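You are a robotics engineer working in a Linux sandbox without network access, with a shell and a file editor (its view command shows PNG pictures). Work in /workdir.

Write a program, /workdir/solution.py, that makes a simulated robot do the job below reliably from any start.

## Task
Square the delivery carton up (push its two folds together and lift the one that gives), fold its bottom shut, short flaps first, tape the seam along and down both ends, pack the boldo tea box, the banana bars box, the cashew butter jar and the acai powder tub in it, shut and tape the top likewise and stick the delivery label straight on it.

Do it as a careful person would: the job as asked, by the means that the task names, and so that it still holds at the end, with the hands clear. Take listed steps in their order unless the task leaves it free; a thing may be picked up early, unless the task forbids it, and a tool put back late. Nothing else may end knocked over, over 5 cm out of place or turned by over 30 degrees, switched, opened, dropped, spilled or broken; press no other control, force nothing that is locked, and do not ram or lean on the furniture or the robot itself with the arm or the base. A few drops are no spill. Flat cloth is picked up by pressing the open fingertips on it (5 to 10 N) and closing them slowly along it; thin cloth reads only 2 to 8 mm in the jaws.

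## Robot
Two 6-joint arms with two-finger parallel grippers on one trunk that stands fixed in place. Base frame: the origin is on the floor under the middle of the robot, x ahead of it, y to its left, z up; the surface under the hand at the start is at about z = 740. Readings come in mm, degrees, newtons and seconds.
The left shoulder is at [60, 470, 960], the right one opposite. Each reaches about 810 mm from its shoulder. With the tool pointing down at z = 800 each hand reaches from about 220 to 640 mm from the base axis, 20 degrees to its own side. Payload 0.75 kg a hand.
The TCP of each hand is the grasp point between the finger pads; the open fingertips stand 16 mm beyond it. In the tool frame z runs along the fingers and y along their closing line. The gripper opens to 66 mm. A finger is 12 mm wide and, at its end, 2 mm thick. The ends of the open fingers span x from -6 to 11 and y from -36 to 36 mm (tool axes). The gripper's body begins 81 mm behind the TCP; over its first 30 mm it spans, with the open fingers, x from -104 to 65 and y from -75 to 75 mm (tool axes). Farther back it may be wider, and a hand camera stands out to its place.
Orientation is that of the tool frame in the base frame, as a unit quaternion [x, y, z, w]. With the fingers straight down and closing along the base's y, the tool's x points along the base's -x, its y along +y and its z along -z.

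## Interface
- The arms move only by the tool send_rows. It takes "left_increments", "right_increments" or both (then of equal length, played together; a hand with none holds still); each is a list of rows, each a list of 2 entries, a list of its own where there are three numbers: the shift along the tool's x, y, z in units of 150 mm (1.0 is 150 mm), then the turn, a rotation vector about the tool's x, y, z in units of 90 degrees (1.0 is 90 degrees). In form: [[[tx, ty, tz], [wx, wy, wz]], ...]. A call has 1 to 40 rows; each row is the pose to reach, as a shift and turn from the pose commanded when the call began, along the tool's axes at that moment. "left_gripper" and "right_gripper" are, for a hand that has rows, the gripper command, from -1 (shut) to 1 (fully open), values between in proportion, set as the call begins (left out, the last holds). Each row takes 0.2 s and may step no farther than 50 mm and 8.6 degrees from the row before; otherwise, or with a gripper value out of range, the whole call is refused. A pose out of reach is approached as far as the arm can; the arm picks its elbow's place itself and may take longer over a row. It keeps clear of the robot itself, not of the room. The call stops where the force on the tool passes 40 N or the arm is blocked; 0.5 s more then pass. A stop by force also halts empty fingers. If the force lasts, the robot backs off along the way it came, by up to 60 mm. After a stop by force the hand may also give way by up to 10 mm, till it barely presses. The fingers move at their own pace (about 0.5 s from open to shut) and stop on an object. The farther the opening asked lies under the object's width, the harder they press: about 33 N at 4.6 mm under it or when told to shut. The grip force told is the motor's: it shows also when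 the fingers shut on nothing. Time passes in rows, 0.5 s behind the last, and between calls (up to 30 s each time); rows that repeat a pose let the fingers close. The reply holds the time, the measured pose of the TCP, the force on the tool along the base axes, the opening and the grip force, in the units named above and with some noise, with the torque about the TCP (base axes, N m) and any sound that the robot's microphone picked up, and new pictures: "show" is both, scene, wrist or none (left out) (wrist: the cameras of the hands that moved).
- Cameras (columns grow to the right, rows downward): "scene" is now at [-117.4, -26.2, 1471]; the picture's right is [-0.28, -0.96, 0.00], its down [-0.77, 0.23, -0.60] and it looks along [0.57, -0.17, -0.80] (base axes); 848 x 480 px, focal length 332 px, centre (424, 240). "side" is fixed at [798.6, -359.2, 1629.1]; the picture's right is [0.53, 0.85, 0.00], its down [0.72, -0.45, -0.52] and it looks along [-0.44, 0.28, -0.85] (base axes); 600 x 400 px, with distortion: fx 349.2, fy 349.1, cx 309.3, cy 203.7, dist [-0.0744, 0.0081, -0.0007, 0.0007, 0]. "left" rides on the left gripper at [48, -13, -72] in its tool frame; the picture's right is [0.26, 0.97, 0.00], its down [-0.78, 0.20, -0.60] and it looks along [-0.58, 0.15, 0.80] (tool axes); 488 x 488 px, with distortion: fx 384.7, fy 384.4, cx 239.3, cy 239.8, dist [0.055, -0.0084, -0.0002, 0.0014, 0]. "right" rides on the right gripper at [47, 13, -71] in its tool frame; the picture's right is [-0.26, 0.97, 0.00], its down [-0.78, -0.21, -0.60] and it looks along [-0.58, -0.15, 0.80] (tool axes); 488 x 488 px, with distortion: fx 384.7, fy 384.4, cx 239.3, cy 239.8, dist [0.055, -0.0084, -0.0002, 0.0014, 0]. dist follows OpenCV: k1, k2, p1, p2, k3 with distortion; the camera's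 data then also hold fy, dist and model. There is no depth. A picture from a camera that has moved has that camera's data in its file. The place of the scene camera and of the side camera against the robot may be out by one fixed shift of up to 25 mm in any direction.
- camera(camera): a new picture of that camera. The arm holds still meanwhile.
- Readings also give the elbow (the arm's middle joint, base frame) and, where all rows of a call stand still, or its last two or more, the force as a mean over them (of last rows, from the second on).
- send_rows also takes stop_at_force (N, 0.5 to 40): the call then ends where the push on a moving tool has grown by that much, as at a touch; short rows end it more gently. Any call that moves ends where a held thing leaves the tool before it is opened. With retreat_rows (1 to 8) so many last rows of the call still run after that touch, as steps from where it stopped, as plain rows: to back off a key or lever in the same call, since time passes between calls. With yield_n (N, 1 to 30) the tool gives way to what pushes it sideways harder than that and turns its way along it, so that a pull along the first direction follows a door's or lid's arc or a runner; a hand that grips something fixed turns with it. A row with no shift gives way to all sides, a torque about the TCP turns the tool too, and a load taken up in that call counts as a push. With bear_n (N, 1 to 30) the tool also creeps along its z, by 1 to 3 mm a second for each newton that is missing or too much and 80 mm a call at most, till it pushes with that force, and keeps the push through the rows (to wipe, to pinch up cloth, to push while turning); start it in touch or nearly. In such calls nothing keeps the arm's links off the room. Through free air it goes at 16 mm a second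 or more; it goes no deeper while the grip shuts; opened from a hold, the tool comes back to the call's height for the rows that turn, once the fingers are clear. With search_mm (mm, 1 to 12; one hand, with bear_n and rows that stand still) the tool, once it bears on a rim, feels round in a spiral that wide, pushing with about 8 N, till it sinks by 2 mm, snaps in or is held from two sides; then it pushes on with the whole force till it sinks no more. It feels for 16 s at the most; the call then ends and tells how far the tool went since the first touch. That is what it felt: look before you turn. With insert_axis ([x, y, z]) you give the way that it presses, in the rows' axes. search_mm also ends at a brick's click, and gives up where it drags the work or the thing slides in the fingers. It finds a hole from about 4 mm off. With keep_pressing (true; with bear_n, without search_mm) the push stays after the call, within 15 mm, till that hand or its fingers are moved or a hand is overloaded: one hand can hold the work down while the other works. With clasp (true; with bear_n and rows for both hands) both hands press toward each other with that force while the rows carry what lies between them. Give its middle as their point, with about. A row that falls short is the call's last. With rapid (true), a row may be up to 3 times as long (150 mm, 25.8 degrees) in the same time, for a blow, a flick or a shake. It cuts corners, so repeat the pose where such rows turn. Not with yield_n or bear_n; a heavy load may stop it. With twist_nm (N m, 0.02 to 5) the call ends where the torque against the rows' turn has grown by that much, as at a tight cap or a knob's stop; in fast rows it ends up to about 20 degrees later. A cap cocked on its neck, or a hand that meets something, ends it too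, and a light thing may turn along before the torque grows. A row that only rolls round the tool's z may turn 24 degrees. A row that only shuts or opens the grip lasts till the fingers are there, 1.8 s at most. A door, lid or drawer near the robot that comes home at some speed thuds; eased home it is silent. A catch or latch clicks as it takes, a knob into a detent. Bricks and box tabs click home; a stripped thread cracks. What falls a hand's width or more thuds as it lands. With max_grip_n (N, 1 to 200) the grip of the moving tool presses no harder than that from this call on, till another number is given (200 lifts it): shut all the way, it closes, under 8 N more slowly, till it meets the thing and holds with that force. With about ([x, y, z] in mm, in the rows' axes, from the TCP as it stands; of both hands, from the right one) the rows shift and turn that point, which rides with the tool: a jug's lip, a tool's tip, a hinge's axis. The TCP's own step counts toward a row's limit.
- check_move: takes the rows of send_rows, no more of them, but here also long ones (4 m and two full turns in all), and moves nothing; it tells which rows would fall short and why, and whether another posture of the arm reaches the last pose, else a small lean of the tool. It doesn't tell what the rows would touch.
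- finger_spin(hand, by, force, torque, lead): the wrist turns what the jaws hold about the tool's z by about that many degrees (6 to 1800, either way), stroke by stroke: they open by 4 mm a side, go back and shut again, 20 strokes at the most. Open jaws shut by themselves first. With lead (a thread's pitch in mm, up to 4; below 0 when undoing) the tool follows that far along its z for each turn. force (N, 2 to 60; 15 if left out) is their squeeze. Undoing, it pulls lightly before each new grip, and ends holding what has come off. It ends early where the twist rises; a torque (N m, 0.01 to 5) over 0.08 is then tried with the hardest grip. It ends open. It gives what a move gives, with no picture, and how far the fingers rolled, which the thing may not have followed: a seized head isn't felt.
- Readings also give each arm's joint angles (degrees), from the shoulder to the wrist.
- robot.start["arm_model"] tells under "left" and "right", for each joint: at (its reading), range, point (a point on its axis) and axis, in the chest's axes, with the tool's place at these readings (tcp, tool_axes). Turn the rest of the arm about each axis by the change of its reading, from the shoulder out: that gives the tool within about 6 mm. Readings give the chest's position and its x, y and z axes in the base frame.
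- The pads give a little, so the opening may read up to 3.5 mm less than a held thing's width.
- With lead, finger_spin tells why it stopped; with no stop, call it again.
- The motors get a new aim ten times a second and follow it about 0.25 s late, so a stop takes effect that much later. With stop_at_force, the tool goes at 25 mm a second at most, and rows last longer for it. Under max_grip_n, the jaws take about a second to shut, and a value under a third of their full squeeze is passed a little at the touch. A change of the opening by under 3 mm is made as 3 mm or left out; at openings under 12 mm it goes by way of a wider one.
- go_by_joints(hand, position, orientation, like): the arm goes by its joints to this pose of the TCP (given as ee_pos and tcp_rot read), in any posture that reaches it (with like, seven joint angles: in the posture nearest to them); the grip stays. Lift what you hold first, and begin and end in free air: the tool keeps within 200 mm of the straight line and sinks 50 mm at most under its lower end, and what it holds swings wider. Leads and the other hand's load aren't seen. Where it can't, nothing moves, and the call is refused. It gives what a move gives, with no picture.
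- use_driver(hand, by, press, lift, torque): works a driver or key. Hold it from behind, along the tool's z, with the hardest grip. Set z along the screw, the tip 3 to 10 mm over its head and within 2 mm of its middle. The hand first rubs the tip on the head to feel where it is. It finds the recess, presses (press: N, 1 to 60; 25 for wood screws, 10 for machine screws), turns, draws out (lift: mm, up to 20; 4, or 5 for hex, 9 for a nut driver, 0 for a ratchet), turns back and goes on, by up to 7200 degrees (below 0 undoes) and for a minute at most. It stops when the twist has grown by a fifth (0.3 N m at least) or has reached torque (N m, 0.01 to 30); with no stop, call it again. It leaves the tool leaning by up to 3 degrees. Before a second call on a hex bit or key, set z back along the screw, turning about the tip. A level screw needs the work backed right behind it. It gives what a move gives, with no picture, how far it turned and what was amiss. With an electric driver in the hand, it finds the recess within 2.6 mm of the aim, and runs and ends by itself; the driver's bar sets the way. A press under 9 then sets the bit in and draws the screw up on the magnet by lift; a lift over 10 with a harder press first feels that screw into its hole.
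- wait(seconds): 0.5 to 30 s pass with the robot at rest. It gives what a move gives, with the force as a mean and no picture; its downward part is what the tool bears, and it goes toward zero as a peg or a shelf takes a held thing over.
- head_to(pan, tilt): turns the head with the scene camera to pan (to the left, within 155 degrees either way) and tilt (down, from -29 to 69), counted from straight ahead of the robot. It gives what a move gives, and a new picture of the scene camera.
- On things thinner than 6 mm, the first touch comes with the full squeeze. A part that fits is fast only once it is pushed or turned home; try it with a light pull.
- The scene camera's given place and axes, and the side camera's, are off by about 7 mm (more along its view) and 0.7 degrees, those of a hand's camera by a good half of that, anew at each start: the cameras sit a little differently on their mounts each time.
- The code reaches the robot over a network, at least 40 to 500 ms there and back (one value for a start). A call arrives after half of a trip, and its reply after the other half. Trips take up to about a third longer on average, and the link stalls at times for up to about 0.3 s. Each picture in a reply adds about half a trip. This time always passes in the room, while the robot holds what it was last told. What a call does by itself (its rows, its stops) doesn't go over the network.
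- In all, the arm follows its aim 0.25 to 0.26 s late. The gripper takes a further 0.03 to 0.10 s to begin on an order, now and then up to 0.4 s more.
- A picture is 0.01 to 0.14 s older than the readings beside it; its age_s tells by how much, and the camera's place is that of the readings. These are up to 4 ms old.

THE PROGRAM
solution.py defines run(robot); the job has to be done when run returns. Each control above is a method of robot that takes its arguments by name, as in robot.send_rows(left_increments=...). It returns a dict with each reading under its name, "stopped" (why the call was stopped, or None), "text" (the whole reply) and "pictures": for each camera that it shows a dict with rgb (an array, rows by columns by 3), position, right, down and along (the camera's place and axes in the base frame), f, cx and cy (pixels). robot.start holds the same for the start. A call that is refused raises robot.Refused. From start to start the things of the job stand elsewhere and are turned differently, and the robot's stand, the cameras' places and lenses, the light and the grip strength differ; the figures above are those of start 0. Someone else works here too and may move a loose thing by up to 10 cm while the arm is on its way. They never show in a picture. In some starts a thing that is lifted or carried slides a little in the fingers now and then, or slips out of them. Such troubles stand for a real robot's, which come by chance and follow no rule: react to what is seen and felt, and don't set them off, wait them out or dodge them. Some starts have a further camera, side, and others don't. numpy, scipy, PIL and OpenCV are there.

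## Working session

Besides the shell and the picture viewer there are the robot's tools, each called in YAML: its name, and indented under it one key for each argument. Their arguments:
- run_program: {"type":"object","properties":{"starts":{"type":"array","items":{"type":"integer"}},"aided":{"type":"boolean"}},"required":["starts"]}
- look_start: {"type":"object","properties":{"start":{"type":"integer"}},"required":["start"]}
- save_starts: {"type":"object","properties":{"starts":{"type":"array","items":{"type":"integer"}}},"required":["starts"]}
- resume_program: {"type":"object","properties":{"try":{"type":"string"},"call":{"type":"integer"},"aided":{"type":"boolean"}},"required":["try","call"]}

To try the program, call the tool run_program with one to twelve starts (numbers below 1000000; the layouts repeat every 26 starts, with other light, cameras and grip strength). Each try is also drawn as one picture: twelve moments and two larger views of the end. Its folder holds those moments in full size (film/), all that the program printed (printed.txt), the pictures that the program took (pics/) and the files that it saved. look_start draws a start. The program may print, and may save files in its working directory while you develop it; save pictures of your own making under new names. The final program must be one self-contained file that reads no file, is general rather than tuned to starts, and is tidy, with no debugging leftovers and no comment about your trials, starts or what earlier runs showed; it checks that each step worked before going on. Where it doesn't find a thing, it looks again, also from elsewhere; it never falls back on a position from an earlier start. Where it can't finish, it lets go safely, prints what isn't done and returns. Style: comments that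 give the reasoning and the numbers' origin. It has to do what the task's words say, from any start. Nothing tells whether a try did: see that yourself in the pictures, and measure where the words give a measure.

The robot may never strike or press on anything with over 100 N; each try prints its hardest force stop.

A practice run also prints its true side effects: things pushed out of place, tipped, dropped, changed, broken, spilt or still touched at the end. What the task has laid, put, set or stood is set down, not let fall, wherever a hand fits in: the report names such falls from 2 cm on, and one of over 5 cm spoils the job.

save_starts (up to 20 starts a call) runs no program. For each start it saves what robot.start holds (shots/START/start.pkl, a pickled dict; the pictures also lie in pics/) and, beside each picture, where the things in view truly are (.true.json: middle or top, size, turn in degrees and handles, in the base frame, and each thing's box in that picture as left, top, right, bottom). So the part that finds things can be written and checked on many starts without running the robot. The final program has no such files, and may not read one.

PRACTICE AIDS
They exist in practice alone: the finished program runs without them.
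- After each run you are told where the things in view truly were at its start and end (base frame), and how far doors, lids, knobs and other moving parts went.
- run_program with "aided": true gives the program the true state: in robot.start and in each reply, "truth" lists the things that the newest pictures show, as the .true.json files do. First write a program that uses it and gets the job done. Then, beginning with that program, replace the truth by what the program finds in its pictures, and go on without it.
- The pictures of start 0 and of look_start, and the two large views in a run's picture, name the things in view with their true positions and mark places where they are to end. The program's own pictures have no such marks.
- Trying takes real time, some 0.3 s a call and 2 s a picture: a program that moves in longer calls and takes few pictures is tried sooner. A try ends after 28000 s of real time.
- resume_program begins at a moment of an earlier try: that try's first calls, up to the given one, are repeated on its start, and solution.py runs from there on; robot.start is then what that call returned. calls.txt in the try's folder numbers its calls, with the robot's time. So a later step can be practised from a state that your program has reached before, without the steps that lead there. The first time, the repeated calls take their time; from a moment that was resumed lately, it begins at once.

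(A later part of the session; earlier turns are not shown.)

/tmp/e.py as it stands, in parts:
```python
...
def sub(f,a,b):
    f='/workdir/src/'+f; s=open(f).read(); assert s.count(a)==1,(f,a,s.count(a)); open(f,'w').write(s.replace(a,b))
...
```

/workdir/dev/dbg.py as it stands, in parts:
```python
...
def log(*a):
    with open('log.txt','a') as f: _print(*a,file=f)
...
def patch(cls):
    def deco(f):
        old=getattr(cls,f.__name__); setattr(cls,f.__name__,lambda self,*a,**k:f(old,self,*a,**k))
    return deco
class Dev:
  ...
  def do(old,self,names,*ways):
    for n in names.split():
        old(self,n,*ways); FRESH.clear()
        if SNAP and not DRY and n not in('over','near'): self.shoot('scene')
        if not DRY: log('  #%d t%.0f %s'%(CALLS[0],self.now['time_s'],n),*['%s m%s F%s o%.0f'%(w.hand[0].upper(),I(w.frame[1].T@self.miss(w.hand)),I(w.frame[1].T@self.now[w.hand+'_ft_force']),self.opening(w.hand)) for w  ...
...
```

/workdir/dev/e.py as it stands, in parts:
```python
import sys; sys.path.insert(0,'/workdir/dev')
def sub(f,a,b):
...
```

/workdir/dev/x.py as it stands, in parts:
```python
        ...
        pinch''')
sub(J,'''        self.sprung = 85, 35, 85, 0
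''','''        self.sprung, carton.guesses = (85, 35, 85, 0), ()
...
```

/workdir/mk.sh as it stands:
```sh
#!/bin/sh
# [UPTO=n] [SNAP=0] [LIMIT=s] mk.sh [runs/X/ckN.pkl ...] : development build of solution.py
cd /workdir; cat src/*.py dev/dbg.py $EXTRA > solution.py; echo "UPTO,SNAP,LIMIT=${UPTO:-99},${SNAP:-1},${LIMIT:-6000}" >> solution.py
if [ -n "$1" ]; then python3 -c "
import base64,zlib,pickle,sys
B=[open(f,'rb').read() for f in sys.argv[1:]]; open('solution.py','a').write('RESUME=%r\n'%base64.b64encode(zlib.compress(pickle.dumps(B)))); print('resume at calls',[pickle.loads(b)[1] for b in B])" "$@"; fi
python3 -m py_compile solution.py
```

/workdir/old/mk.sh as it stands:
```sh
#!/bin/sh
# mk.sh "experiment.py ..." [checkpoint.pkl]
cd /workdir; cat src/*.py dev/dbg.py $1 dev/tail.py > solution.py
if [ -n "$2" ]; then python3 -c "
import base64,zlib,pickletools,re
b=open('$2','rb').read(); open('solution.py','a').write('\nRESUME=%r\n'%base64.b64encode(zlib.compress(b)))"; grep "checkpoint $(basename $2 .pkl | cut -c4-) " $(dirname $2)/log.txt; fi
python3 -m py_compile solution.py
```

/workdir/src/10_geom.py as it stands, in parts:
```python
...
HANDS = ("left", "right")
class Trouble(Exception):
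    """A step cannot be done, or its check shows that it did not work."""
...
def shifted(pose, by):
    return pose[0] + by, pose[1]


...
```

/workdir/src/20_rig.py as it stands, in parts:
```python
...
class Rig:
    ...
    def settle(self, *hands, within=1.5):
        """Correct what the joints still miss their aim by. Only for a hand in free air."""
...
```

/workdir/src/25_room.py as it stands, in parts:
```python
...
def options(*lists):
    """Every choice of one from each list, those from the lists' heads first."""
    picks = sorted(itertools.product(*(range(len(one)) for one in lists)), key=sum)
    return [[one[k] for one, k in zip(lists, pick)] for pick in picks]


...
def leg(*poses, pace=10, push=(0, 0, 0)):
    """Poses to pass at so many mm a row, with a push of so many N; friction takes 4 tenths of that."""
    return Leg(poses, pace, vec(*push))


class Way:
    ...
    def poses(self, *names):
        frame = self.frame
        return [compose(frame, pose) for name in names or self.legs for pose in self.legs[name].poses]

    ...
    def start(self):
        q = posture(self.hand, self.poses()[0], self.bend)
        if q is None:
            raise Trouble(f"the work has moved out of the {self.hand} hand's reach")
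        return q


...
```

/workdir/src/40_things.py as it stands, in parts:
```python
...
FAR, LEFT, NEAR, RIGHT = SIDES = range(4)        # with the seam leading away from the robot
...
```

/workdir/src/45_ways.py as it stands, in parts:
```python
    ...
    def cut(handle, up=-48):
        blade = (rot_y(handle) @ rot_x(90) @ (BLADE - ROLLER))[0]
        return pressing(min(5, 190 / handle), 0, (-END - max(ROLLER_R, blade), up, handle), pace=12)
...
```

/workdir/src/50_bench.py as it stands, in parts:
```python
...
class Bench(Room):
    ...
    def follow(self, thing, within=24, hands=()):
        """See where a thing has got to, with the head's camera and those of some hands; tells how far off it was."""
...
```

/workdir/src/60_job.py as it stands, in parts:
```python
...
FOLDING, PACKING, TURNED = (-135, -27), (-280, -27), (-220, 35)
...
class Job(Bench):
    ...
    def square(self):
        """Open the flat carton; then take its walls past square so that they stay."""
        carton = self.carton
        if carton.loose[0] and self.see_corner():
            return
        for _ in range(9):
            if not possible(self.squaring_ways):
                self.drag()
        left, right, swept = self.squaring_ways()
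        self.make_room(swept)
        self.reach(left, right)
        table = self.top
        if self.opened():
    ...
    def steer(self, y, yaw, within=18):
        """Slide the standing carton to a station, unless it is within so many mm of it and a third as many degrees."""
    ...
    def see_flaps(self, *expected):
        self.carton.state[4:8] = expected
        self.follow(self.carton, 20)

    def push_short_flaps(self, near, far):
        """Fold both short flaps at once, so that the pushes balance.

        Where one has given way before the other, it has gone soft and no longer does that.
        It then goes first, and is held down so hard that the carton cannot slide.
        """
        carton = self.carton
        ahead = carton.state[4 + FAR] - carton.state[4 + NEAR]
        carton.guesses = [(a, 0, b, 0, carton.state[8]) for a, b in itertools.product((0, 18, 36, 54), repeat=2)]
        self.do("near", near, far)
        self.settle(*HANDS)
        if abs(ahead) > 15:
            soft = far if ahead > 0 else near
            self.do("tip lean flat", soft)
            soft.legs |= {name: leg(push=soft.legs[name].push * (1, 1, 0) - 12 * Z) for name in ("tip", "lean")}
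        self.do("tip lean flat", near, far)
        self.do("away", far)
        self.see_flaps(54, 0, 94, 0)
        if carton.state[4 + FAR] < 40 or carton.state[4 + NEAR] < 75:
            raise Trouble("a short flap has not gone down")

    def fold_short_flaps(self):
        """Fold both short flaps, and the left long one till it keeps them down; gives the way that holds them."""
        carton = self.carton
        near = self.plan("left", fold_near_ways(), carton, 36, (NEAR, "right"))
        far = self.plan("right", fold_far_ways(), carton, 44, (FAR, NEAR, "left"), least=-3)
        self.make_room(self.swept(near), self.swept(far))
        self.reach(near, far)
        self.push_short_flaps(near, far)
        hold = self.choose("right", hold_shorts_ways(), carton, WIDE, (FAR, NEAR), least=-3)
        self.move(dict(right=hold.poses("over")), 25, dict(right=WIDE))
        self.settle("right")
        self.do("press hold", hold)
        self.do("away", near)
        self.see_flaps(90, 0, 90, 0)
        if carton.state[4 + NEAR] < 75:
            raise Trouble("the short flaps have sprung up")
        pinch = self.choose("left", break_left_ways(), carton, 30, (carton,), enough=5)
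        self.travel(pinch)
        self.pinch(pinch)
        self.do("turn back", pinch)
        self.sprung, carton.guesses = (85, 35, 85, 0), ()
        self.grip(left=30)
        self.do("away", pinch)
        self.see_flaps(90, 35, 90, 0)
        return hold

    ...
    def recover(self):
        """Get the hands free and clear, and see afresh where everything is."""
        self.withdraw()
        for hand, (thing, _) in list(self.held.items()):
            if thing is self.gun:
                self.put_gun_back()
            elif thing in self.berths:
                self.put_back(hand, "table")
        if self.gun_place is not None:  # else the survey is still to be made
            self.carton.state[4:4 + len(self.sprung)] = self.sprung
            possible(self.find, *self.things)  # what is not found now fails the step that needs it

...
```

```bash
cd /workdir && python3 - <<'E'
import sys; sys.path.insert(0,'/workdir/dev')
from e import *
sub(J,"""        self.carton.state[4:8] = expected
        self.follow(self.carton, 20)""","""        self.carton.state[4:8] = expected
        return self.follow(self.carton, 20)""")
cut(J,"""        carton = self.carton
        ahead = carton.state[4 + FAR]""","""        if abs(ahead) > 15:""","""        ahead = self.carton.state[4 + FAR] - self.carton.state[4 + NEAR]
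        self.do("near", near, far)
        self.settle(*HANDS)
        self.sprung = 54, 0, 54, 0
""")
sub(J,"""        self.see_flaps(54, 0, 94, 0)
        if carton.state[4 + FAR] < 40 or carton.state[4 + NEAR] < 75:
            raise Trouble("a short flap has not gone down")""","""        if self.see_flaps(54, 0, 94, 0) > 9:
            raise Trouble("the carton has slid away under the push")""")
sub(J,"""        self.see_flaps(90, 0, 90, 0)
        if carton.state[4 + NEAR] < 75:
            raise Trouble("the short flaps have sprung up")
""","""        self.see_flaps(90, 0, 90, 0)
""")
sub(J,"self.sprung, carton.guesses = (85, 35, 85, 0), ()","self.sprung = 85, 35, 85, 0")
sub(J,"""        if self.gun_place is not None:  # else the survey is still to be made
            self.carton.state[4:4 + len(self.sprung)] = self.sprung
""","""        carton, sprung = self.carton, self.sprung
        if sprung:
            carton.state[4:8] = sprung
        if sprung and sprung[FAR] and not sprung[LEFT]:  # either short flap may have stayed up, or part way
            carton.guesses = [(far, 0, near, 0, carton.state[8]) for far, near in options((54, 0, 27), (54, 0, 27))]
        if self.gun_place is not None:  # else the survey is still to be made
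""")
sub(J,"""        carton = self.carton
        self.steer(*FOLDING, 30 if self.sprung[LEFT] else 18)""","""        carton = self.carton
        carton.guesses = ()  # under the hands too little of the flaps shows to choose among them
        self.steer(*FOLDING, 30 if self.sprung[LEFT] else 18)""")
E
cat dev/dbg.py; cat dev/stress.py; cat dev/stubs.py; grep -n -A32 "^def fold_near_ways" src/45_ways.py
```

```text
# ================= development only
import os,pickle,signal,sys,threading,time,base64,zlib,traceback,io
np.set_printoptions(precision=1, suppress=True, linewidth=170)
DRY=globals().get('DRY',False); T0=time.time(); CALLS=[0]; RIG=[]; TRUTH={}; FRESH={}
def watchdog(seconds):
    def bite():
        threading.Event().wait(seconds); log('WATCHDOG'); os._exit(3)
    threading.Thread(target=bite,daemon=True).start(); signal.alarm(int(seconds)+30)
def log(*a):
    with open('log.txt','a') as f: _print(*a,file=f)
_print=print
def print(*a): log('PRINT',*a)
def dump(*a):
    if not DRY:
        with open('trace.pkl','ab') as f: pickle.dump((CALLS[0],)+a,f)
def I(v): return str(np.round(v).astype(int).tolist()).replace(' ','')
def tsum():
    T={n.replace('delivery carton','C').strip():t for n,t in FRESH.items()}; s=''
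    if 'C' in T: s+='C%s y%d t%d '%(I(T['C']['centre']),T['C']['yaw'],T['C']['tilt'])
    for w in('left','right'):
        if 'C %s wall'%w in T: s+='W%d '%(T['C %s wall'%w]['now']); break
    for e in('bottom','top'):
        a=[(str(int(T['C %s %s flap'%(w,e)]['now'])) if 'C %s %s flap'%(w,e) in T else '?') for w in('left','right','front','back')]
        if set(a)-{'?','0'}: s+=e[0].upper()+':'+','.join(a)+' '
    return s
def patch(cls):
    def deco(f):
        old=getattr(cls,f.__name__); setattr(cls,f.__name__,lambda self,*a,**k:f(old,self,*a,**k))
    return deco
class Dev:
  @patch(Rig)
  def call(old,self,name,**a):
    try: r=old(self,name,**a)
    except self.robot.Refused as e: log('  ! refused',name,str(e)[:300]); raise
    CALLS[0]+=1
    odd=[l for l in r['text'].split('\n') if l and not l.startswith(('left_','right_','time_s','chest','head pan','taken','left joints allow','right joints allow'))]
    if odd or r['stopped']: log('  !',CALLS[0],name,odd,r['stopped'])
    if r.get('truth'):
        FRESH.clear(); FRESH.update({t['name']:t for t in r['truth']}); TRUTH.update(FRESH); dump('truth',dict(FRESH))
    if 'time_s' in r: dump('read',r['time_s'],{h:dict(q=self.arms[h].q,pose=self.pose(h),F=r[h+'_ft_force'],M=r[h+'_moment'],o=self.opening(h)) for h in HANDS})
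    return r
  @patch(Bench)
  def shoot(old,self,camera):
    v=old(self,camera); v.id=CALLS[0]; dump('view',camera,v.joints,v.openings); return v
  @patch(Bench)
  def calibrate(old,self):
    r=old(self); dump('cal',self.errors,self.whites); log('  zeros',[a.zero for a in self.arms.values()]); return r
  @patch(Bench)
  def refit(old,self,thing,views,*a,**k):
    dump('refit',thing.name,[v.id for v in views],freeze(self)); s=thing.state.copy(); ok=old(self,thing,views,*a,**k)
    dump('fitted',thing.name,thing.state.copy(),ok)
    if not DRY: log('    see',thing.name,[v.id for v in views][:3],'%.2f'%match(views,thing.parts,self.screens(thing),mark_step(thing))[0],I(thing.state),'d'+I(thing.state-s) if ok else 'NO')
    return ok
  @patch(Job)
  def check_gun(old,self,hand='right'):
    g=self.held[hand][1]; dump('grip',hand,freeze(self)); r=old(self); d=compose(inverse(g),self.held[hand][1]); log('    grip',d[0],turn_of(d[1])); return r
  @patch(Room)
  def do(old,self,names,*ways):
    for n in names.split():
        old(self,n,*ways); FRESH.clear()
        if SNAP and not DRY and n not in('over','near'): self.shoot('scene')
        if not DRY: log('  #%d t%.0f %s'%(CALLS[0],self.now['time_s'],n),*['%s m%s F%s o%.0f'%(w.hand[0].upper(),I(w.frame[1].T@self.miss(w.hand)),I(w.frame[1].T@self.now[w.hand+'_ft_force']),self.opening(w.hand)) for w in ways],tsum())
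  @patch(Room)
  def route(old,self,hand,goal,opening,slack=0):
    if slack: log('    SLACK',hand,slack)
    return old(self,hand,goal,opening,slack)
  @patch(Room)
  def choose(old,self,hand,ways,thing=None,opening=None,skip=(),**k):
    seen=[]; t=time.time()
    def spy():
        for w in ways: seen.append(w); yield w
    try: w=old(self,hand,spy(),thing,opening,skip,**k)
    except Trouble:
        LAST[:]=self,hand,seen,thing,thing and thing.state.copy(),opening,skip; raise
    log('    chose',hand[0].upper(),list(w.legs)[1:3],[i for i,v in enumerate(seen) if v is w.legs],'gap %.0f'%self.judge(w,self.gauge(hand,opening,skip))[0],I(w.start)); return w
LAST=[]
def why():
    self,hand,ways,thing,state,opening,skip=LAST; g=self.gauge(hand,opening,skip)
    if thing: thing.state=state
    W=[w for legs in ways for b in(1,-1) for w in [Way(hand,legs,thing,opening,b)] if all(posture(hand,p,b) is not None for p in w.poses())]
    J=[self.judge(w,g)[0] for w in W]; log('  WHY',hand,ways and list(ways[0]),len(W),'reachable of',len(ways),np.round(sorted(J)[-6:]))
    if J and max(J)>-1e9:
        w=W[int(np.argmax(J))]; S=self.swept(w); log('    [',*[n+I([g(posture(hand,p,w.bend)) for p in w.poses(n)]) for n in w.legs])
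        log('   ',{n:round(v) for n,v in [(t.name,gap_between(S,t.parts)) for t in self.things if t not in skip]+[('table',gap_between(S,self.obstacles()[:1])),('stand',gap_between(S,STAND))]+[(h,gap_of_spheres(S,self.body(h)(self.arms[h].q))) for h in HANDS if h!=hand] if v<12})
    elif ways:
        w=Way(hand,ways[0],thing)
        for b in(1,-1): log('   ',[(n,round(norm(p[0]-p[1][:,2]*HAND-SHOULDER[hand]))) if posture(hand,p,b) is None else I(posture(hand,p,b)[3:]) for n in w.legs for p in w.poses(n)])
def freeze(job):
    things={t.name:t for t in [job.table,job.carton,job.gun,job.feeder,job.leaflet,job.label,job.hanging_label,*job.berths]}
    class P(pickle.Pickler):
        def persistent_id(s,o):
            if isinstance(o,Thing): return 'T'+o.name
            if callable(o) and globals().get(getattr(o,'__name__',None)) is o and getattr(o,'__module__',None)==__name__: return 'G'+o.__name__
    f=io.BytesIO()
    P(f).dump(({k:v for k,v in vars(job).items() if k not in('robot','now','berths','dice')},{n:{k:v for k,v in vars(t).items() if getattr(v,'__name__','')!='<lambda>'} for n,t in things.items()},{k:v for k,v in job.now.items() if k.startswith(HANDS)}))
    return f.getvalue()
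def thaw(job,b,now=False):
    things={t.name:t for t in [job.table,job.carton,job.gun,job.feeder,job.leaflet,job.label,job.hanging_label,*job.berths]}
    class U(pickle.Unpickler):
        def persistent_load(s,i): return things.get(i[1:],job.table) if i[0]=='T' else globals()[i[1:]]
    a,b,c=U(io.BytesIO(b)).load(); vars(job).update(a)
    for n,d in b.items(): vars(things[n]).update(d)
    if now: job.now=c
def trace_back():
    L=traceback.format_exc(chain=False).splitlines(); log('  EXC',L[-1][:300],'<',' < '.join(l.split(', in ')[-1]+':'+l.split('line ')[1].split(',')[0] for l in L[::-1] if l.startswith('  File') and 'lambda' not in l))
    if 'no room or reach' in L[-1] and LAST: why()
class Done(BaseException): pass
class Dev2:
  @patch(Job)
  def recover(old,job):
    if DRY and not os.environ.get('REC') or globals().get('ONCE'): raise Done
    log('  RECOVER')
    try: old(job)
    except Exception: trace_back(); raise
  @patch(Job)
  def stages(old,job):
    RIG[:]=[job]; first=0
    if 'RESUME' in globals():
        first,CALLS[0],b=min(map(pickle.loads,pickle.loads(zlib.decompress(base64.b64decode(RESUME)))),key=lambda c:thaw(job,c[2],True) or sum(norm(vec(*job.now[h+'_joint angles'])-job.robot.start[h+'_joint angles']) for h in HANDS))
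        thaw(job,b); job.now=job.robot.start
    def wrapped(k,name,stage):
        def go():
            if k>=UPTO: raise Done
            log('== %d %s #%d t%.0f real %.0f'%(k,name,CALLS[0],job.now['time_s'],time.time()-T0))
            if not os.path.exists('ck%d.pkl'%k): pickle.dump((k,CALLS[0],freeze(job)),open('ck%d.pkl'%k,'wb'))
            try: stage()
            except Exception: trace_back(); raise
        return name,go
    return [wrapped(k,*s) for k,s in enumerate(old(job))][first:]
_run=run
def run(robot):
    watchdog(LIMIT)
    try: _run(robot)
    except Done: pass
    except Trouble: pass
    except Exception: trace_back()
    log('END #%d t%.0f real %.0f'%(CALLS[0],RIG[0].now['time_s'],time.time()-T0))
    open('end.pkl','wb').write(freeze(RIG[0]))
    if not DRY:
        for c in('scene','left','right'): RIG[0].shoot(c)
        robot.head_to(pan=150,tilt=0)
# practice of the fallbacks: pretend the hands were cramped; let the gun fall on its way
class Dev3:
  @patch(Job)
  def stages(old,job):
    rng=np.random.default_rng(int(abs(job.now['left_ee_pos'][0]*10+job.now['right_ee_pos'][1]*1000)))
    seeded=set(rng.choice([4,5,11,12],2,replace=False).tolist()); DROP[:]=[rng.uniform(.15,.85)]*(rng.random()<.5 and not DRY); log('PLAN',seeded,DROP)
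    def wrap(k,name,stage):
        def go():
            if k in seeded: seeded.remove(k); job.troubles[:]=[Cramped('x')]*2; log('  EXC SEEDED',k)
            stage()
        return name,go
    return [wrap(k,*s) for k,s in enumerate(old(job))]
  @patch(Room)
  def travel(old,job,*ways):
    if DROP and ways[0].hand=='right' and job.held.get('right',[0])[0] is job.gun:
        T=job.route('right',ways[0].start,0); job.play(dict(right=T[:1+int(DROP.pop()*len(T))])); p,R=job.pose('right'); log('  EXC DROP from',I(p))
        job.arms['right'].load=0; job.grip(right=66); job.grip(right=66); job.grip(right=0); job.arms['right'].load=GUN_KG
        raise Trouble('dropped')
    return old(job,*ways)
DROP=[]
class V: id=0
def calibrate(self):
    for h in HANDS: self.arms[h].q=self.joints(h); self.arms[h].sent=self.read_pose(h)
    self.park(*HANDS); return [V]
def search(self,thing,view,cells=None,yaws=None,more=()):
    if not thing.state[:2].any(): thing.state=np.r_[L[thing.name],thing.state[len(L[thing.name]):]]
    return True
def find_table(self,v): self.table.state=L['table']
Bench.calibrate=calibrate; Bench.search=search; Bench.find_table=find_table
Bench.look=lambda self,*c:[V]*len(c); Bench.refit=lambda *a,**k:True; Bench.scan=lambda *a,**k:None
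Job.check_gun=lambda *a:None; Job.strip_shows=lambda *a:True
def sc(self): self.carton.state[4]=88; return True
Job.see_corner=sc
_roll=Job.roll; Job.roll=lambda *a:_roll(*a) or True
Job.break_open=lambda self,l,r:self.do('squeeze start',l,r) or True
_sd=Bench.set_down
def set_down(self,way): t=self.held[way.hand][0]; s=t.state; _sd(self,way); t is self.gun or log('SHIFT',way.hand,t.name,I(s),I(t.state))
Bench.set_down=set_down
G['paint']=lambda *a:[1]
Job.see_strip=lambda *a:None
import os as _os
if _os.environ.get('OFF'):
    _o=[float(v) for v in _os.environ['OFF'].split(',')]
    _st=Job.station; Job.station=lambda self,*a: _st(self,*a)+vec(_o[0],_o[1],0,_o[2])
Bench.search_fallen=search
if _os.environ.get('TIP'):
    _sv=Job.survey
    def survey(self):
        _sv(self); rng=np.random.default_rng(int(self.carton.state[0]))
        for g in self.berths: g.tip(90); g.state[3]=rng.uniform(-180,180)
    Job.survey=survey
130:def fold_near_ways():
131-    """Open by 36, the lower finger folds the near flap; the upper one passes over its edge."""
132-    for yaw, lean, flip in options((4, 10, 18), (48, 54, 42), (0, 180)):
133-        R = leaning(rot_z(-yaw) @ X, lean)
134-
135-        def at(*where):
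136-            return tip_at(on_flap(NEAR, PUSH_LINE, *where) + 18 * R[:, 1], R @ rot_z(flip))
137-        yield dict(over=leg(at(0, 66, 25)), **fold_legs(at, NEAR, 96),
138-                   away=leg(*(shifted(at(96, 50), by) for by in ((-10, 0, 20), (-75, 0, 50))), pace=25))
139-
140-
141-def fold_far_ways():
142-    """Open by 44 and astride the far flap, the outer finger draws it in."""
143-    for tilt, lean in options((14, 20, 8), (5, 10, 16)):
144-        def at(angle, *where):
145-            R = rot_x(tilt + 16 * cos(angle)) @ leaning(X, lean)
146-            return tip_at(on_flap(FAR, PUSH_LINE, angle, *where) - 22 * R[:, 1], R)
147-        yield dict(over=leg(at(0, 100, 18)), **fold_legs(at, FAR, 104), away=leg(at(75, 52), at(50, 52, 45), pace=20))
148-
149-
150-def hold_shorts_ways():
151-    """Wide open, one hand keeps both short flaps down, though they end 68 mm apart.
152-
153-    It leans: the lower finger presses the far flap down, slips off its edge into the gap and
154-    holds it with its back, while the upper fingertip comes to stand on the near flap.
155-    """
156-    for across, tilt in options((-40, -35, -44), (0, -3, 4)):
157-        def at(along, up, lean=20):
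158-            R = rot_x(tilt) @ leaning(-X, lean)
159-            return tip_at(vec(along, across, up) + WIDE / 2 * R[:, 1], R @ rot_z(180))
160-        yield dict(over=leg(at(60, 62, 8)), press=leg(at(62, 34, 12), at(52, 12, 17), at(42, -2), push=-4 * Z),
161-                   hold=leg(at(31, -3), at(10, -27), pace=8, push=-12 * Z),
162-                   away=leg(at(20, 5), at(35, 70, 10), pace=25))
```

```bash
cd /workdir && sed -n 104,129p src/45_ways.py; grep -n -A42 "^def leg" src/25_room.py; grep -n -A22 "    def do" src/25_room.py; ls runs/090_*/ck3.pkl runs/090_*/ck10.pkl runs/092_*/ck3.pkl runs/092_*/ck10.pkl | tr '\n' ' '
```

```text
    """A pinch, so deep, on a long flap that stands at some angle slides the carton along a path of poses."""
    for lean, along, roll in options((0, 15, 28, -15, 40), (0, -25, -55), (90, -90)):
        def at(pose, out=0, up=0):
            tip = on_flap(side, along, angle, FLAP - depth + out, -BOARD / 2) + up * Z
            return compose(pose, tip_at(tip, rot_x(angle) @ leaning(X, lean, roll)))
        yield dict(over=leg(at(path[0], depth + 20, angle / 4)),
                   pinch=leg(at(path[0], depth + 5), at(path[0]), pace=20),
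                   slide=leg(*(at(pose, 0, 3) for pose in path[1:]), pace=12),
                   away=leg(at(path[-1], depth), at(path[-1], depth + 20, angle / 4), pace=30))


def fold_legs(at, side, last):
    """A pad's edge folds a flap; at(angle, radius) gives the poses.

    It creeps toward the crease, so that its friction presses the carton on the table instead of shoving it.
    """
    inward, stiff = -rot_z(90 * side) @ X, 1.5 if side in (LEFT, RIGHT) else 1
    return dict(near=leg(at(0, 66, 8), pace=15),
                tip=leg(at(0, 66), at(15, 62), at(30, 57), pace=8, push=stiff * (6 * inward - 4 * Z)),
                lean=leg(at(48, 53), at(65, 51), push=stiff * (3.5 * inward - 7 * Z)),
                flat=leg(at(80, 50), at(last, 50), push=stiff * (2 * inward - 8 * Z)))


PUSH_LINE = 18.0  # both short flaps are pushed on this line left of the seam, so that the carton does not turn


52:def leg(*poses, pace=10, push=(0, 0, 0)):
53-    """Poses to pass at so many mm a row, with a push of so many N; friction takes 4 tenths of that."""
54-    return Leg(poses, pace, vec(*push))
55-
56-
57-class Way:
58-    """A hand's legs by name. Given in a thing's frame, they follow it when it is seen elsewhere."""
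59-
60-    def __init__(self, hand, legs, thing=None, opening=None, bend=1):
61-        self.hand, self.legs, self.thing, self.opening, self.bend = hand, legs, thing, opening, bend
62-        self.offset = np.zeros(3)  # what a touch has shown the thing to be off by
63-
64-    @property
65-    def frame(self):
66-        return shifted(self.thing.pose if self.thing else (np.zeros(3), np.eye(3)), self.offset)
67-
68-    def poses(self, *names):
69-        frame = self.frame
70-        return [compose(frame, pose) for name in names or self.legs for pose in self.legs[name].poses]
71-
72-    @property
73-    def start(self):
74-        q = posture(self.hand, self.poses()[0], self.bend)
75-        if q is None:
76-            raise Trouble(f"the work has moved out of the {self.hand} hand's reach")
77-        return q
78-
79-
80-class Thing:
81-    """Something on the table. Its state: its place, its yaw, and the angles that its shape takes.
82-
83-    yaws: the range that its yaw is sought in; loose: by how much each of the angles may be off;
84-    guesses: quite other sets of angles that it may have taken since it was last seen.
85-    """
86-
87-    def __init__(self, name, shape, yaws=(-180, 180), loose=(), guesses=()):
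88-        self.name, self.shape, self.yaws, self.loose, self.guesses, self.state = name, shape, yaws, loose, guesses, None
89-
90-    def at(self, state):
91-        return placed(self.shape(*state[4:]), (state[:3], rot_z(state[3])))
92-
93-    @property
94-    def parts(self):
273:    def do(self, names, *ways):
274-        """Go along the named legs, one after the other, the hands in step."""
275-        for name in names.split():
276-            poses = {way.hand: way.poses(name) or [self.arms[way.hand].aim] for way in ways}
277-            count = max(map(len, poses.values()))
278-            self.move({hand: some + some[-1:] * (count - len(some)) for hand, some in poses.items()},
279-                      min(way.legs[name].pace for way in ways),
280-                      push={way.hand: way.frame[1] @ way.legs[name].push for way in ways})
281-
282-    def park(self, *hands):
283-        """Raise arms over their own shoulders' line, where they hide nothing and are in no one's way."""
284-        stands = [Stand(hand, np.r_[0, -25, 95, self.arms[hand].q[3:]]) for hand in hands]
285-        stands = [stand for stand in stands if np.abs(stand.start - self.arms[stand.hand].q).max() > 5]
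286-        if stands:
287-            self.travel(*stands)
288-
289-
runs/090_start28/ck10.pkl runs/090_start28/ck3.pkl runs/090_start31/ck10.pkl runs/090_start31/ck3.pkl runs/090_start37/ck10.pkl runs/090_start37/ck3.pkl runs/090_start40/ck10.pkl runs/090_start40/ck3.pkl runs/090_start42/ck10.pkl runs/090_start42/ck3.pkl runs/090_start43/ck10.pkl runs/090_start43/ck3.pkl runs/090_start44/ck10.pkl runs/090_start44/ck3.pkl runs/090_start47/ck10.pkl runs/090_start47/ck3.pkl runs/090_start48/ck10.pkl runs/090_start48/ck3.pkl runs/090_start49/ck10.pkl runs/090_start49/ck3.pkl runs/090_start50/ck10.pkl runs/090_start50/ck3.pkl runs/090_start51/ck10.pkl runs/090_start51/ck3.pkl runs/092_start78/ck3.pkl runs/092_start84/ck3.pkl ls: cannot access 'runs/092_*/ck10.pkl': No such file or directory
```

```bash
cd /workdir && cat > dev/sab.py <<'E'
# practice: on the first go only one short flap is folded
class Dev4:
  @patch(Job)
  def push_short_flaps(old,job,near,far):
    if job.troubles: return old(job,near,far)
    w=near if int(abs(job.robot.start['left_ee_pos'][0]*10))%2 else far; log('  EXC SABOTAGE',w.hand)
    t=w.legs['tip']
    for n in('tip','lean','flat'): w.legs[n]=leg(shifted(t.poses[0],-14*Z),push=t.push*(.6,.6,0))
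    old(job,near,far); raise Trouble('sabotaged')
E
./mk.sh && REC=1 timeout 250 ./dry.py 0 3 2>&1 | tail -8; tail -3 /tmp/dry/0/log.txt
```

```text
0: == 1 square the carton up #1 t4 real 0 shifts 0 exc 2 |   EXC AttributeError: type object 'V' has no attribute 'eye' < seen_marks:963 < match:973 < centre:1822 < take:1834 < shift:1969 < aside:1990 < <genexpr>:2005 < make_room:2005 < drag:2061 < square:2120 < go:2744
  EXC AttributeError: type object 'V' has no attribute 'eye' < seen_marks:963 < match:973 < centre:1822 < take:1834 < shift:1969 < aside:1990 < <genexpr>:2005 < make_room:2005 < drag:2061 < square:2120 < go:2744 < run:2610 < run:2751
END #3 t9 real 1
3: == 1 square the carton up #1 t3 real 0 shifts 0 exc 2 (same) r>:2005 < make_room:2005 < drag:2061 < square:2120 < go:2744
  EXC AttributeError: type object 'V' has no attribute 'eye' < seen_marks:963 < match:973 < centre:1822 < take:1834 < shift:1969 < aside:1990 < <genexpr>:2005 < make_room:2005 < drag:2061 < square:2120 < go:2744
  EXC AttributeError: type object 'V' has no attribute 'eye' < seen_marks:963 < match:973 < centre:1822 < take:1834 < shift:1969 < aside:1990 < <genexpr>:2005 < make_room:2005 < drag:2061 < square:2120 < go:2744 < run:2610 < run:2751
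END #3 t9 real 1
```

```bash
cd /workdir && echo "Bench.centre=lambda *a:None" >> dev/stubs.py && REC=1 timeout 250 ./dry.py 0 3 2>&1 | tail -8; UPTO=4 SNAP=0 LIMIT=2000 EXTRA=dev/sab.py ./mk.sh
```

```text
0: == 12 stick the label on #338 t803 real 31 shifts 5 exc 0 | END #367 t862 real 32
3: == 12 stick the label on #373 t866 real 32 shifts 8 exc 0 | END #402 t925 real 33
```

run_program:
  starts: [90,91,92,93,110,104]
  aided: true

```text
start 90: the program did not end by itself; ended at 911 s after 303 calls; force stops 0; side effects: none; picture: runs/095_start90/film.png
truly, at the start (base frame, mm): delivery carton middle [457.0, -182.0, 742.0], turned -91.0 degrees; boldo tea box middle [366.0, 257.0, 770.0], turned -120.0 degrees; delivery carton inside top [413.0, -182.0, 818.0], turned -91.0 degrees; banana bars box middle [463.0, 54.0, 761.0], turned -57.0 degrees; cashew butter jar middle [334.0, 24.0, 773.0], turned -71.0 degrees; acai powder tub middle [525.0, 237.0, 777.0], turned 113.0 degrees; delivery label middle [580.0, 107.0, 815.0], turned -91.0 degrees; delivery carton left bottom flap middle [373.0, -146.0, 748.0], turned to 0.0 degrees (shut 90.0, open 0.0); delivery carton front bottom flap middle [368.0, -181.0, 742.0], turned to 0.0 degrees (shut 90.0, open 0.0); delivery carton left wall middle [458.0, -147.0, 748.0], turned to 2.0 degrees (shut 90.0, open 0.0); delivery carton back bottom flap middle [367.0, -331.0, 751.0], turned to 0.0 degrees (shut 90.0, open 0.0); delivery carton back wall middle [456.0, -332.0, 751.0], turned to 178.0 degrees (shut 90.0, open 0.0); delivery carton left top flap middle [542.0, -148.0, 748.0], turned to 0.0 degrees (shut 90.0, open 0.0); delivery carton front top flap middle [546.0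, -183.0, 742.0], turned to 0.0 degrees (shut 90.0, open 0.0); delivery carton right wall middle [455.0, -367.0, 744.0], turned to 2.0 degrees (shut 90.0, open 0.0); delivery carton back top flap middle [544.0, -333.0, 751.0], turned to 0.0 degrees (shut 90.0, open 0.0)
truly, at the end (base frame, mm): delivery carton middle [652.0, 1205.0, 155.0], turned 124.0 degrees; boldo tea box middle [366.0, 257.0, 770.0], turned -120.0 degrees; banana bars box middle [436.0, 351.0, 761.0], turned -42.0 degrees; cashew butter jar middle [317.0, 352.0, 773.0], turned -22.0 degrees; acai powder tub middle [525.0, 237.0, 777.0], turned 113.0 degrees; delivery label middle [580.0, 107.0, 815.0], turned -91.0 degrees; label feeder middle [606.0, 106.0, 777.0], turned -91.0 degrees
truly, parts that move: delivery carton left bottom flap turns from 90 (shut) to 0 (open) degrees: 0 at the start, 0 to 108.1 on the way, 41.7 at the end; delivery carton front bottom flap turns from 90 (shut) to 0 (open) degrees: 0 at the start, -0.6 to 0 on the way, -0.6 at the end; delivery carton left wall turns from 90 (shut) to 0 (open) degrees: 2 at the start, 2 to 135 on the way, 85.6 at the end; delivery carton back bottom flap turns from 90 (shut) to 0 (open) degrees: 0 at the start, -2.2 to 0.2 on the way, -0.7 at the end; delivery carton back wall turns from 90 (shut) to 0 (open) degrees: 178 at the start, 45 to 178 on the way, 94.4 at the end; delivery carton left top flap turns from 90 (shut) to 0 (open) degrees: 0 at the start, 0 to 1.3 on the way, 1.3 at the end; delivery carton front top flap turns from 90 (shut) to 0 (open) degrees: 0 at the start, -0.1 to 0.6 on the way, 0.2 at the end; delivery carton right wall turns from 90 (shut) to 0 (open) degrees: 2 at the start, 2 to 135 on the way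, 85.6 at the end

start 91: the program ran to its end; ended at 855 s after 383 calls; force stops 0; side effects: none; picture: runs/095_start91/film.png
truly, at the start (base frame, mm): delivery carton middle [424.0, -277.0, 742.0], turned -103.0 degrees; boldo tea box middle [368.0, -18.0, 770.0], turned -111.0 degrees; delivery carton inside top [381.0, -267.0, 818.0], turned -103.0 degrees; banana bars box middle [461.0, -52.0, 761.0], turned -113.0 degrees; cashew butter jar middle [510.0, 61.0, 773.0], turned -111.0 degrees; acai powder tub middle [425.0, 162.0, 777.0], turned 59.0 degrees; delivery label middle [625.0, 53.0, 815.0], turned -102.0 degrees; delivery carton back wall middle [391.0, -423.0, 751.0], turned to 178.0 degrees (shut 90.0, open 0.0); delivery carton back top flap middle [477.0, -443.0, 751.0], turned to 0.0 degrees (shut 90.0, open 0.0); delivery carton back bottom flap middle [304.0, -403.0, 751.0], turned to 0.0 degrees (shut 90.0, open 0.0); delivery carton front top flap middle [511.0, -297.0, 742.0], turned to 0.0 degrees (shut 90.0, open 0.0); delivery carton left wall middle [432.0, -243.0, 748.0], turned to 2.0 degrees (shut 90.0, open 0.0); delivery carton left top flap middle [515.0, -262.0, 748.0], turned to 0.0 degrees (shut 90.0, open 0.0); delivery carton front bottom flap middle [338.0, -257.0, 742.0], turned to 0.0 degrees (shut 90.0, open 0.0); delivery carton left bottom flap middle [349.0, -224.0, 748.0], turned to 0.0 degrees (shut 90.0, open 0.0); green tape gun middle [384.0, -684.0, 769.0], turned -11.0 degrees
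truly, at the end (base frame, mm): delivery carton middle [585.0, -269.0, 866.0], turned 147.0 degrees; boldo tea box middle [532.0, 248.0, 770.0], turned -50.0 degrees; delivery carton inside top [543.0, -333.0, 911.0], turned 147.0 degrees; banana bars box middle [351.0, 189.0, 761.0], turned -91.0 degrees; cashew butter jar middle [393.0, 289.0, 773.0], turned -113.0 degrees; acai powder tub middle [425.0, 162.0, 777.0], turned 59.0 degrees; delivery label middle [625.0, 53.0, 815.0], turned -102.0 degrees; delivery carton back bottom flap middle [495.0, -394.0, 955.0], turned to -1.0 degrees (shut 90.0, open 0.0); delivery carton back wall middle [495.0, -394.0, 866.0], turned to 92.7 degrees (shut 90.0, open 0.0); delivery carton left bottom flap middle [610.0, -376.0, 939.0], turned to 48.4 degrees (shut 90.0, open 0.0); delivery carton front bottom flap middle [585.0, -269.0, 955.0], turned to -1.1 degrees (shut 90.0, open 0.0); delivery carton left wall middle [633.0, -393.0, 866.0], turned to 87.3 degrees (shut 90.0, open 0.0); delivery carton back top flap middle [495.0, -393.0, 778.0], turned to 1.3 degrees (shut 90.0, open 0.0)
truly, parts that move: delivery carton back wall turns from 90 (shut) to 0 (open) degrees: 178 at the start, 45 to 178 on the way, 92.7 at the end; delivery carton back top flap turns from 90 (shut) to 0 (open) degrees: 0 at the start, -0.5 to 2.2 on the way, 1.3 at the end; delivery carton back bottom flap turns from 90 (shut) to 0 (open) degrees: 0 at the start, -2.5 to 0.7 on the way, -1 at the end; delivery carton front top flap turns from 90 (shut) to 0 (open) degrees: 0 at the start, -3.7 to 1.6 on the way, 0.3 at the end; delivery carton left wall turns from 90 (shut) to 0 (open) degrees: 2 at the start, 2 to 135 on the way, 87.3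 at the end; delivery carton left top flap turns from 90 (shut) to 0 (open) degrees: 0 at the start, 0 to 0 on the way, 0 at the end; delivery carton front bottom flap turns from 90 (shut) to 0 (open) degrees: 0 at the start, -4.1 to 0 on the way, -1.1 at the end; delivery carton left bottom flap turns from 90 (shut) to 0 (open) degrees: 0 at the start, 0 to 107.8 on the way, 48.4 at the end

start 92: the program ran to its end; ended at 894 s after 372 calls; force stops 0; side effects: none; picture: runs/095_start92/film.png
truly, at the start (base frame, mm): delivery carton middle [494.0, -122.0, 742.0], turned -87.0 degrees; boldo tea box middle [350.0, 119.0, 770.0], turned -76.0 degrees; delivery carton inside top [449.0, -124.0, 818.0], turned -87.0 degrees; banana bars box middle [516.0, 120.0, 761.0], turned -158.0 degrees; cashew butter jar middle [456.0, 366.0, 773.0], turned -75.0 degrees; acai powder tub middle [441.0, 256.0, 777.0], turned 126.0 degrees; delivery label middle [661.0, 174.0, 815.0], turned -67.0 degrees; delivery carton left bottom flap middle [407.0, -91.0, 748.0], turned to 0.0 degrees (shut 90.0, open 0.0); delivery carton front bottom flap middle [405.0, -126.0, 742.0], turned to 0.0 degrees (shut 90.0, open 0.0); delivery carton left wall middle [492.0, -87.0, 748.0], turned to 2.0 degrees (shut 90.0, open 0.0); delivery carton back bottom flap middle [412.0, -276.0, 751.0], turned to 0.0 degrees (shut 90.0, open 0.0); delivery carton back wall middle [501.0, -272.0, 751.0], turned to 178.0 degrees (shut 90.0, open 0.0); delivery carton left top flap middle [577.0, -83.0, 748.0], turned to 0.0 degrees (shut 90.0, open 0.0); delivery carton front top flap middle [582.0, -117.0, 742.0], turned to 0.0 degrees (shut 90.0, open 0.0); delivery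 carton back top flap middle [590.0, -267.0, 751.0], turned to 0.0 degrees (shut 90.0, open 0.0)
truly, at the end (base frame, mm): delivery carton middle [532.0, -79.0, 866.0], turned 150.0 degrees; boldo tea box middle [534.0, 429.0, 770.0], turned -29.0 degrees; delivery carton inside top [494.0, -146.0, 911.0], turned 150.0 degrees; banana bars box middle [357.0, 406.0, 761.0], turned 169.0 degrees; cashew butter jar middle [456.0, 366.0, 773.0], turned -75.0 degrees; acai powder tub middle [441.0, 256.0, 777.0], turned 126.0 degrees; delivery label middle [661.0, 174.0, 815.0], turned -67.0 degrees; delivery carton back bottom flap middle [447.0, -208.0, 955.0], turned to -1.4 degrees (shut 90.0, open 0.0); delivery carton back wall middle [448.0, -208.0, 866.0], turned to 93.7 degrees (shut 90.0, open 0.0); delivery carton left bottom flap middle [562.0, -183.0, 938.0], turned to 50.0 degrees (shut 90.0, open 0.0)
truly, parts that move: delivery carton left bottom flap turns from 90 (shut) to 0 (open) degrees: 0 at the start, 0 to 104.4 on the way, 50 at the end; delivery carton front bottom flap turns from 90 (shut) to 0 (open) degrees: 0 at the start, -1.6 to 0 on the way, -1 at the end; delivery carton left wall turns from 90 (shut) to 0 (open) degrees: 2 at the start, 2 to 135 on the way, 86.3 at the end; delivery carton back bottom flap turns from 90 (shut) to 0 (open) degrees: 0 at the start, -2.4 to 0.3 on the way, -1.4 at the end; delivery carton back wall turns from 90 (shut) to 0 (open) degrees: 178 at the start, 45 to 178 on the way, 93.7 at the end; delivery carton left top flap turns from 90 (shut) to 0 (open) degrees: 0 at the start, 0 to 0 on the way, 0 at the end; delivery carton front top flap turns from 90 (shut) to 0 (open) degrees: 0 at the start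, 0 to 1.8 on the way, 1.2 at the end; delivery carton back top flap turns from 90 (shut) to 0 (open) degrees: 0 at the start, 0 to 1.3 on the way, 1.3 at the end

start 93: the program did not end by itself; ended at 911 s after 322 calls; force stops 0; side effects: none; picture: runs/095_start93/film.png
truly, at the start (base frame, mm): delivery carton middle [456.0, -224.0, 742.0], turned -54.0 degrees; boldo tea box middle [323.0, 72.0, 770.0], turned 3.0 degrees; delivery carton inside top [421.0, -250.0, 818.0], turned -54.0 degrees; banana bars box middle [447.0, -17.0, 761.0], turned 129.0 degrees; cashew butter jar middle [327.0, 189.0, 773.0], turned 18.0 degrees; acai powder tub middle [470.0, 207.0, 777.0], turned -107.0 degrees; delivery label middle [587.0, 48.0, 815.0], turned -73.0 degrees; delivery carton left bottom flap middle [367.0, -246.0, 748.0], turned to 0.0 degrees (shut 90.0, open 0.0); delivery carton left wall middle [436.0, -195.0, 748.0], turned to 2.0 degrees (shut 90.0, open 0.0); delivery carton front bottom flap middle [385.0, -276.0, 742.0], turned to 0.0 degrees (shut 90.0, open 0.0); delivery carton left top flap middle [504.0, -145.0, 748.0], turned to 0.0 degrees (shut 90.0, open 0.0); delivery carton front top flap middle [528.0, -171.0, 742.0], turned to 0.0 degrees (shut 90.0, open 0.0); label feeder middle [611.0, 55.0, 777.0], turned -73.0 degrees; delivery carton back bottom flap middle [474.0, -397.0, 751.0], turned to 0.0 degrees (shut 90.0, open 0.0); delivery carton back wall middle [546.0, -344.0, 751.0], turned to 178.0 degrees (shut 90.0, open 0.0); delivery carton back top flap middle [617.0, -291.0, 751.0], turned to 0.0 degrees (shut 90.0, open 0.0)
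truly, at the end (base frame, mm): delivery carton middle [513.0, 1102.0, 155.0], turned -145.0 degrees; boldo tea box middle [432.0, 349.0, 770.0], turned 6.0 degrees; banana bars box middle [332.0, 307.0, 761.0], turned 123.0 degrees; cashew butter jar middle [327.0, 189.0, 773.0], turned 18.0 degrees; acai powder tub middle [470.0, 207.0, 777.0], turned -107.0 degrees; delivery label middle [587.0, 48.0, 815.0], turned -73.0 degrees
truly, parts that move: delivery carton left bottom flap turns from 90 (shut) to 0 (open) degrees: 0 at the start, 0 to 104.9 on the way, 39.9 at the end; delivery carton left wall turns from 90 (shut) to 0 (open) degrees: 2 at the start, 2 to 135 on the way, 90.2 at the end; delivery carton front bottom flap turns from 90 (shut) to 0 (open) degrees: 0 at the start, -0.2 to 1.3 on the way, -0.2 at the end; delivery carton left top flap turns from 90 (shut) to 0 (open) degrees: 0 at the start, 0 to 1.3 on the way, 1.3 at the end; delivery carton front top flap turns from 90 (shut) to 0 (open) degrees: 0 at the start, 0 to 1.5 on the way, 0 at the end; delivery carton back bottom flap turns from 90 (shut) to 0 (open) degrees: 0 at the start, -2.8 to 0.4 on the way, -1.3 at the end; delivery carton back wall turns from 90 (shut) to 0 (open) degrees: 178 at the start, 45 to 178 on the way, 94.2 at the end; delivery carton back top flap turns from 90 (shut) to 0 (open) degrees: 0 at the start, -4.2 to 1.2 on the way, 1.2 at the end

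start 110: the program ran to its end; ended at 919 s after 435 calls; force stops 0; side effects: none; picture: runs/095_start110/film.png
truly, at the start (base frame, mm): delivery carton middle [460.0, -285.0, 742.0], turned -119.0 degrees; boldo tea box middle [333.0, 28.0, 770.0], turned 166.0 degrees; delivery carton inside top [421.0, -263.0, 818.0], turned -119.0 degrees; banana bars box middle [427.0, -89.0, 761.0], turned 172.0 degrees; cashew butter jar middle [307.0, 166.0, 773.0], turned 167.0 degrees; acai powder tub middle [512.0, 145.0, 777.0], turned 1.0 degrees; delivery label middle [513.0, 19.0, 815.0], turned -93.0 degrees; delivery carton back bottom flap middle [309.0, -372.0, 751.0], turned to 0.0 degrees (shut 90.0, open 0.0); delivery carton front bottom flap middle [382.0, -242.0, 742.0], turned to 0.0 degrees (shut 90.0, open 0.0); delivery carton back wall middle [386.0, -416.0, 751.0], turned to 178.0 degrees (shut 90.0, open 0.0); delivery carton left bottom flap middle [402.0, -213.0, 748.0], turned to 0.0 degrees (shut 90.0, open 0.0); delivery carton left wall middle [477.0, -254.0, 748.0], turned to 2.0 degrees (shut 90.0, open 0.0); label feeder middle [539.0, 18.0, 777.0], turned -93.0 degrees; delivery carton back top flap middle [464.0, -459.0, 751.0], turned to 0.0 degrees (shut 90.0, open 0.0); delivery carton front top flap middle [537.0, -328.0, 742.0], turned to 0.0 degrees (shut 90.0, open 0.0); delivery carton left top flap middle [551.0, -296.0, 748.0], turned to 0.0 degrees (shut 90.0, open 0.0)
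truly, at the end (base frame, mm): delivery carton middle [521.0, -233.0, 866.0], turned 114.0 degrees; boldo tea box middle [409.0, 287.0, 770.0], turned 178.0 degrees; delivery carton inside top [451.0, -264.0, 911.0], turned 114.0 degrees; banana bars box middle [585.0, 267.0, 761.0], turned 141.0 degrees; cashew butter jar middle [307.0, 166.0, 773.0], turned 167.0 degrees; acai powder tub middle [512.0, 145.0, 777.0], turned 1.0 degrees; delivery label middle [513.0, 19.0, 815.0], turned -93.0 degrees; delivery carton left bottom flap middle [489.0, -351.0, 947.0], turned to 28.4 degrees (shut 90.0, open 0.0); delivery carton back bottom flap middle [381.0, -297.0, 955.0], turned to -1.1 degrees (shut 90.0, open 0.0); delivery carton front bottom flap middle [523.0, -232.0, 955.0], turned to -2.3 degrees (shut 90.0, open 0.0); delivery carton left wall middle [496.0, -367.0, 866.0], turned to 90.6 degrees (shut 90.0, open 0.0); delivery carton back wall middle [381.0, -297.0, 866.0], turned to 89.4 degrees (shut 90.0, open 0.0); delivery carton left top flap middle [496.0, -367.0, 782.0], turned to 0.6 degrees (shut 90.0, open 0.0)
truly, parts that move: delivery carton back bottom flap turns from 90 (shut) to 0 (open) degrees: 0 at the start, -3 to 0.9 on the way, -1.1 at the end; delivery carton front bottom flap turns from 90 (shut) to 0 (open) degrees: 0 at the start, -4.1 to 4.3 on the way, -2.3 at the end; delivery carton back wall turns from 90 (shut) to 0 (open) degrees: 178 at the start, 45 to 178 on the way, 89.4 at the end; delivery carton left bottom flap turns from 90 (shut) to 0 (open) degrees: 0 at the start, 0 to 109.1 on the way, 28.4 at the end; delivery carton left wall turns from 90 (shut) to 0 (open) degrees: 2 at the start, 2 to 135 on the way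, 90.6 at the end; delivery carton back top flap turns from 90 (shut) to 0 (open) degrees: 0 at the start, -9.3 to 2.4 on the way, 0.9 at the end; delivery carton front top flap turns from 90 (shut) to 0 (open) degrees: 0 at the start, -4.3 to 2.7 on the way, 0 at the end; delivery carton left top flap turns from 90 (shut) to 0 (open) degrees: 0 at the start, 0 to 14.7 on the way, 0.6 at the end

start 104: the program did not end by itself; ended at 918 s after 313 calls; force stops 0; side effects: none; picture: runs/095_start104/film.png
truly, at the start (base frame, mm): delivery carton middle [384.0, -190.0, 742.0], turned -92.0 degrees; boldo tea box middle [259.0, 185.0, 770.0], turned 67.0 degrees; delivery carton inside top [339.0, -188.0, 818.0], turned -92.0 degrees; banana bars box middle [415.0, 50.0, 761.0], turned -15.0 degrees; cashew butter jar middle [389.0, 217.0, 773.0], turned 52.0 degrees; acai powder tub middle [558.0, -55.0, 777.0], turned 93.0 degrees; delivery label middle [535.0, 95.0, 815.0], turned -87.0 degrees; label feeder middle [561.0, 96.0, 777.0], turned -87.0 degrees; delivery carton left wall middle [385.0, -154.0, 748.0], turned to 2.0 degrees (shut 90.0, open 0.0); delivery carton left bottom flap middle [300.0, -152.0, 748.0], turned to 0.0 degrees (shut 90.0, open 0.0); delivery carton front bottom flap middle [295.0, -187.0, 742.0], turned to 0.0 degrees (shut 90.0, open 0.0); delivery carton left top flap middle [470.0, -157.0, 748.0], turned to 0.0 degrees (shut 90.0, open 0.0); delivery carton front top flap middle [472.0, -193.0, 742.0], turned to 0.0 degrees (shut 90.0, open 0.0); delivery carton back bottom flap middle [290.0, -336.0, 751.0], turned to 0.0 degrees (shut 90.0, open 0.0); delivery carton back wall middle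 [379.0, -339.0, 751.0], turned to 178.0 degrees (shut 90.0, open 0.0); delivery carton right bottom flap middle [293.0, -372.0, 744.0], turned to -0.0 degrees (shut 90.0, open 0.0)
truly, at the end (base frame, mm): boldo tea box middle [259.0, 185.0, 770.0], turned 67.0 degrees; banana bars box middle [436.0, 348.0, 761.0], turned 7.0 degrees; cashew butter jar middle [389.0, 217.0, 773.0], turned 52.0 degrees; acai powder tub middle [468.0, -735.0, 777.0], turned 35.0 degrees; delivery label middle [535.0, 95.0, 815.0], turned -87.0 degrees; label feeder middle [561.0, 96.0, 777.0], turned -87.0 degrees
truly, parts that move: delivery carton left wall turns from 90 (shut) to 0 (open) degrees: 2 at the start, 2 to 135 on the way, 85.3 at the end; delivery carton left bottom flap turns from 90 (shut) to 0 (open) degrees: 0 at the start, 0 to 116.6 on the way, 47.1 at the end; delivery carton front bottom flap turns from 90 (shut) to 0 (open) degrees: 0 at the start, -3.4 to 0 on the way, -1.4 at the end; delivery carton left top flap turns from 90 (shut) to 0 (open) degrees: 0 at the start, 0 to 0 on the way, -0 at the end; delivery carton front top flap turns from 90 (shut) to 0 (open) degrees: 0 at the start, -5.1 to 2.5 on the way, 0.4 at the end; delivery carton back bottom flap turns from 90 (shut) to 0 (open) degrees: 0 at the start, -3.2 to 0.3 on the way, -0.9 at the end; delivery carton back wall turns from 90 (shut) to 0 (open) degrees: 178 at the start, 45 to 178 on the way, 94.7 at the end; delivery carton right bottom flap turns from 90 (shut) to 0 (open) degrees: -0 at the start, -23.3 to 13.7 on the way, -14 at the end
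```

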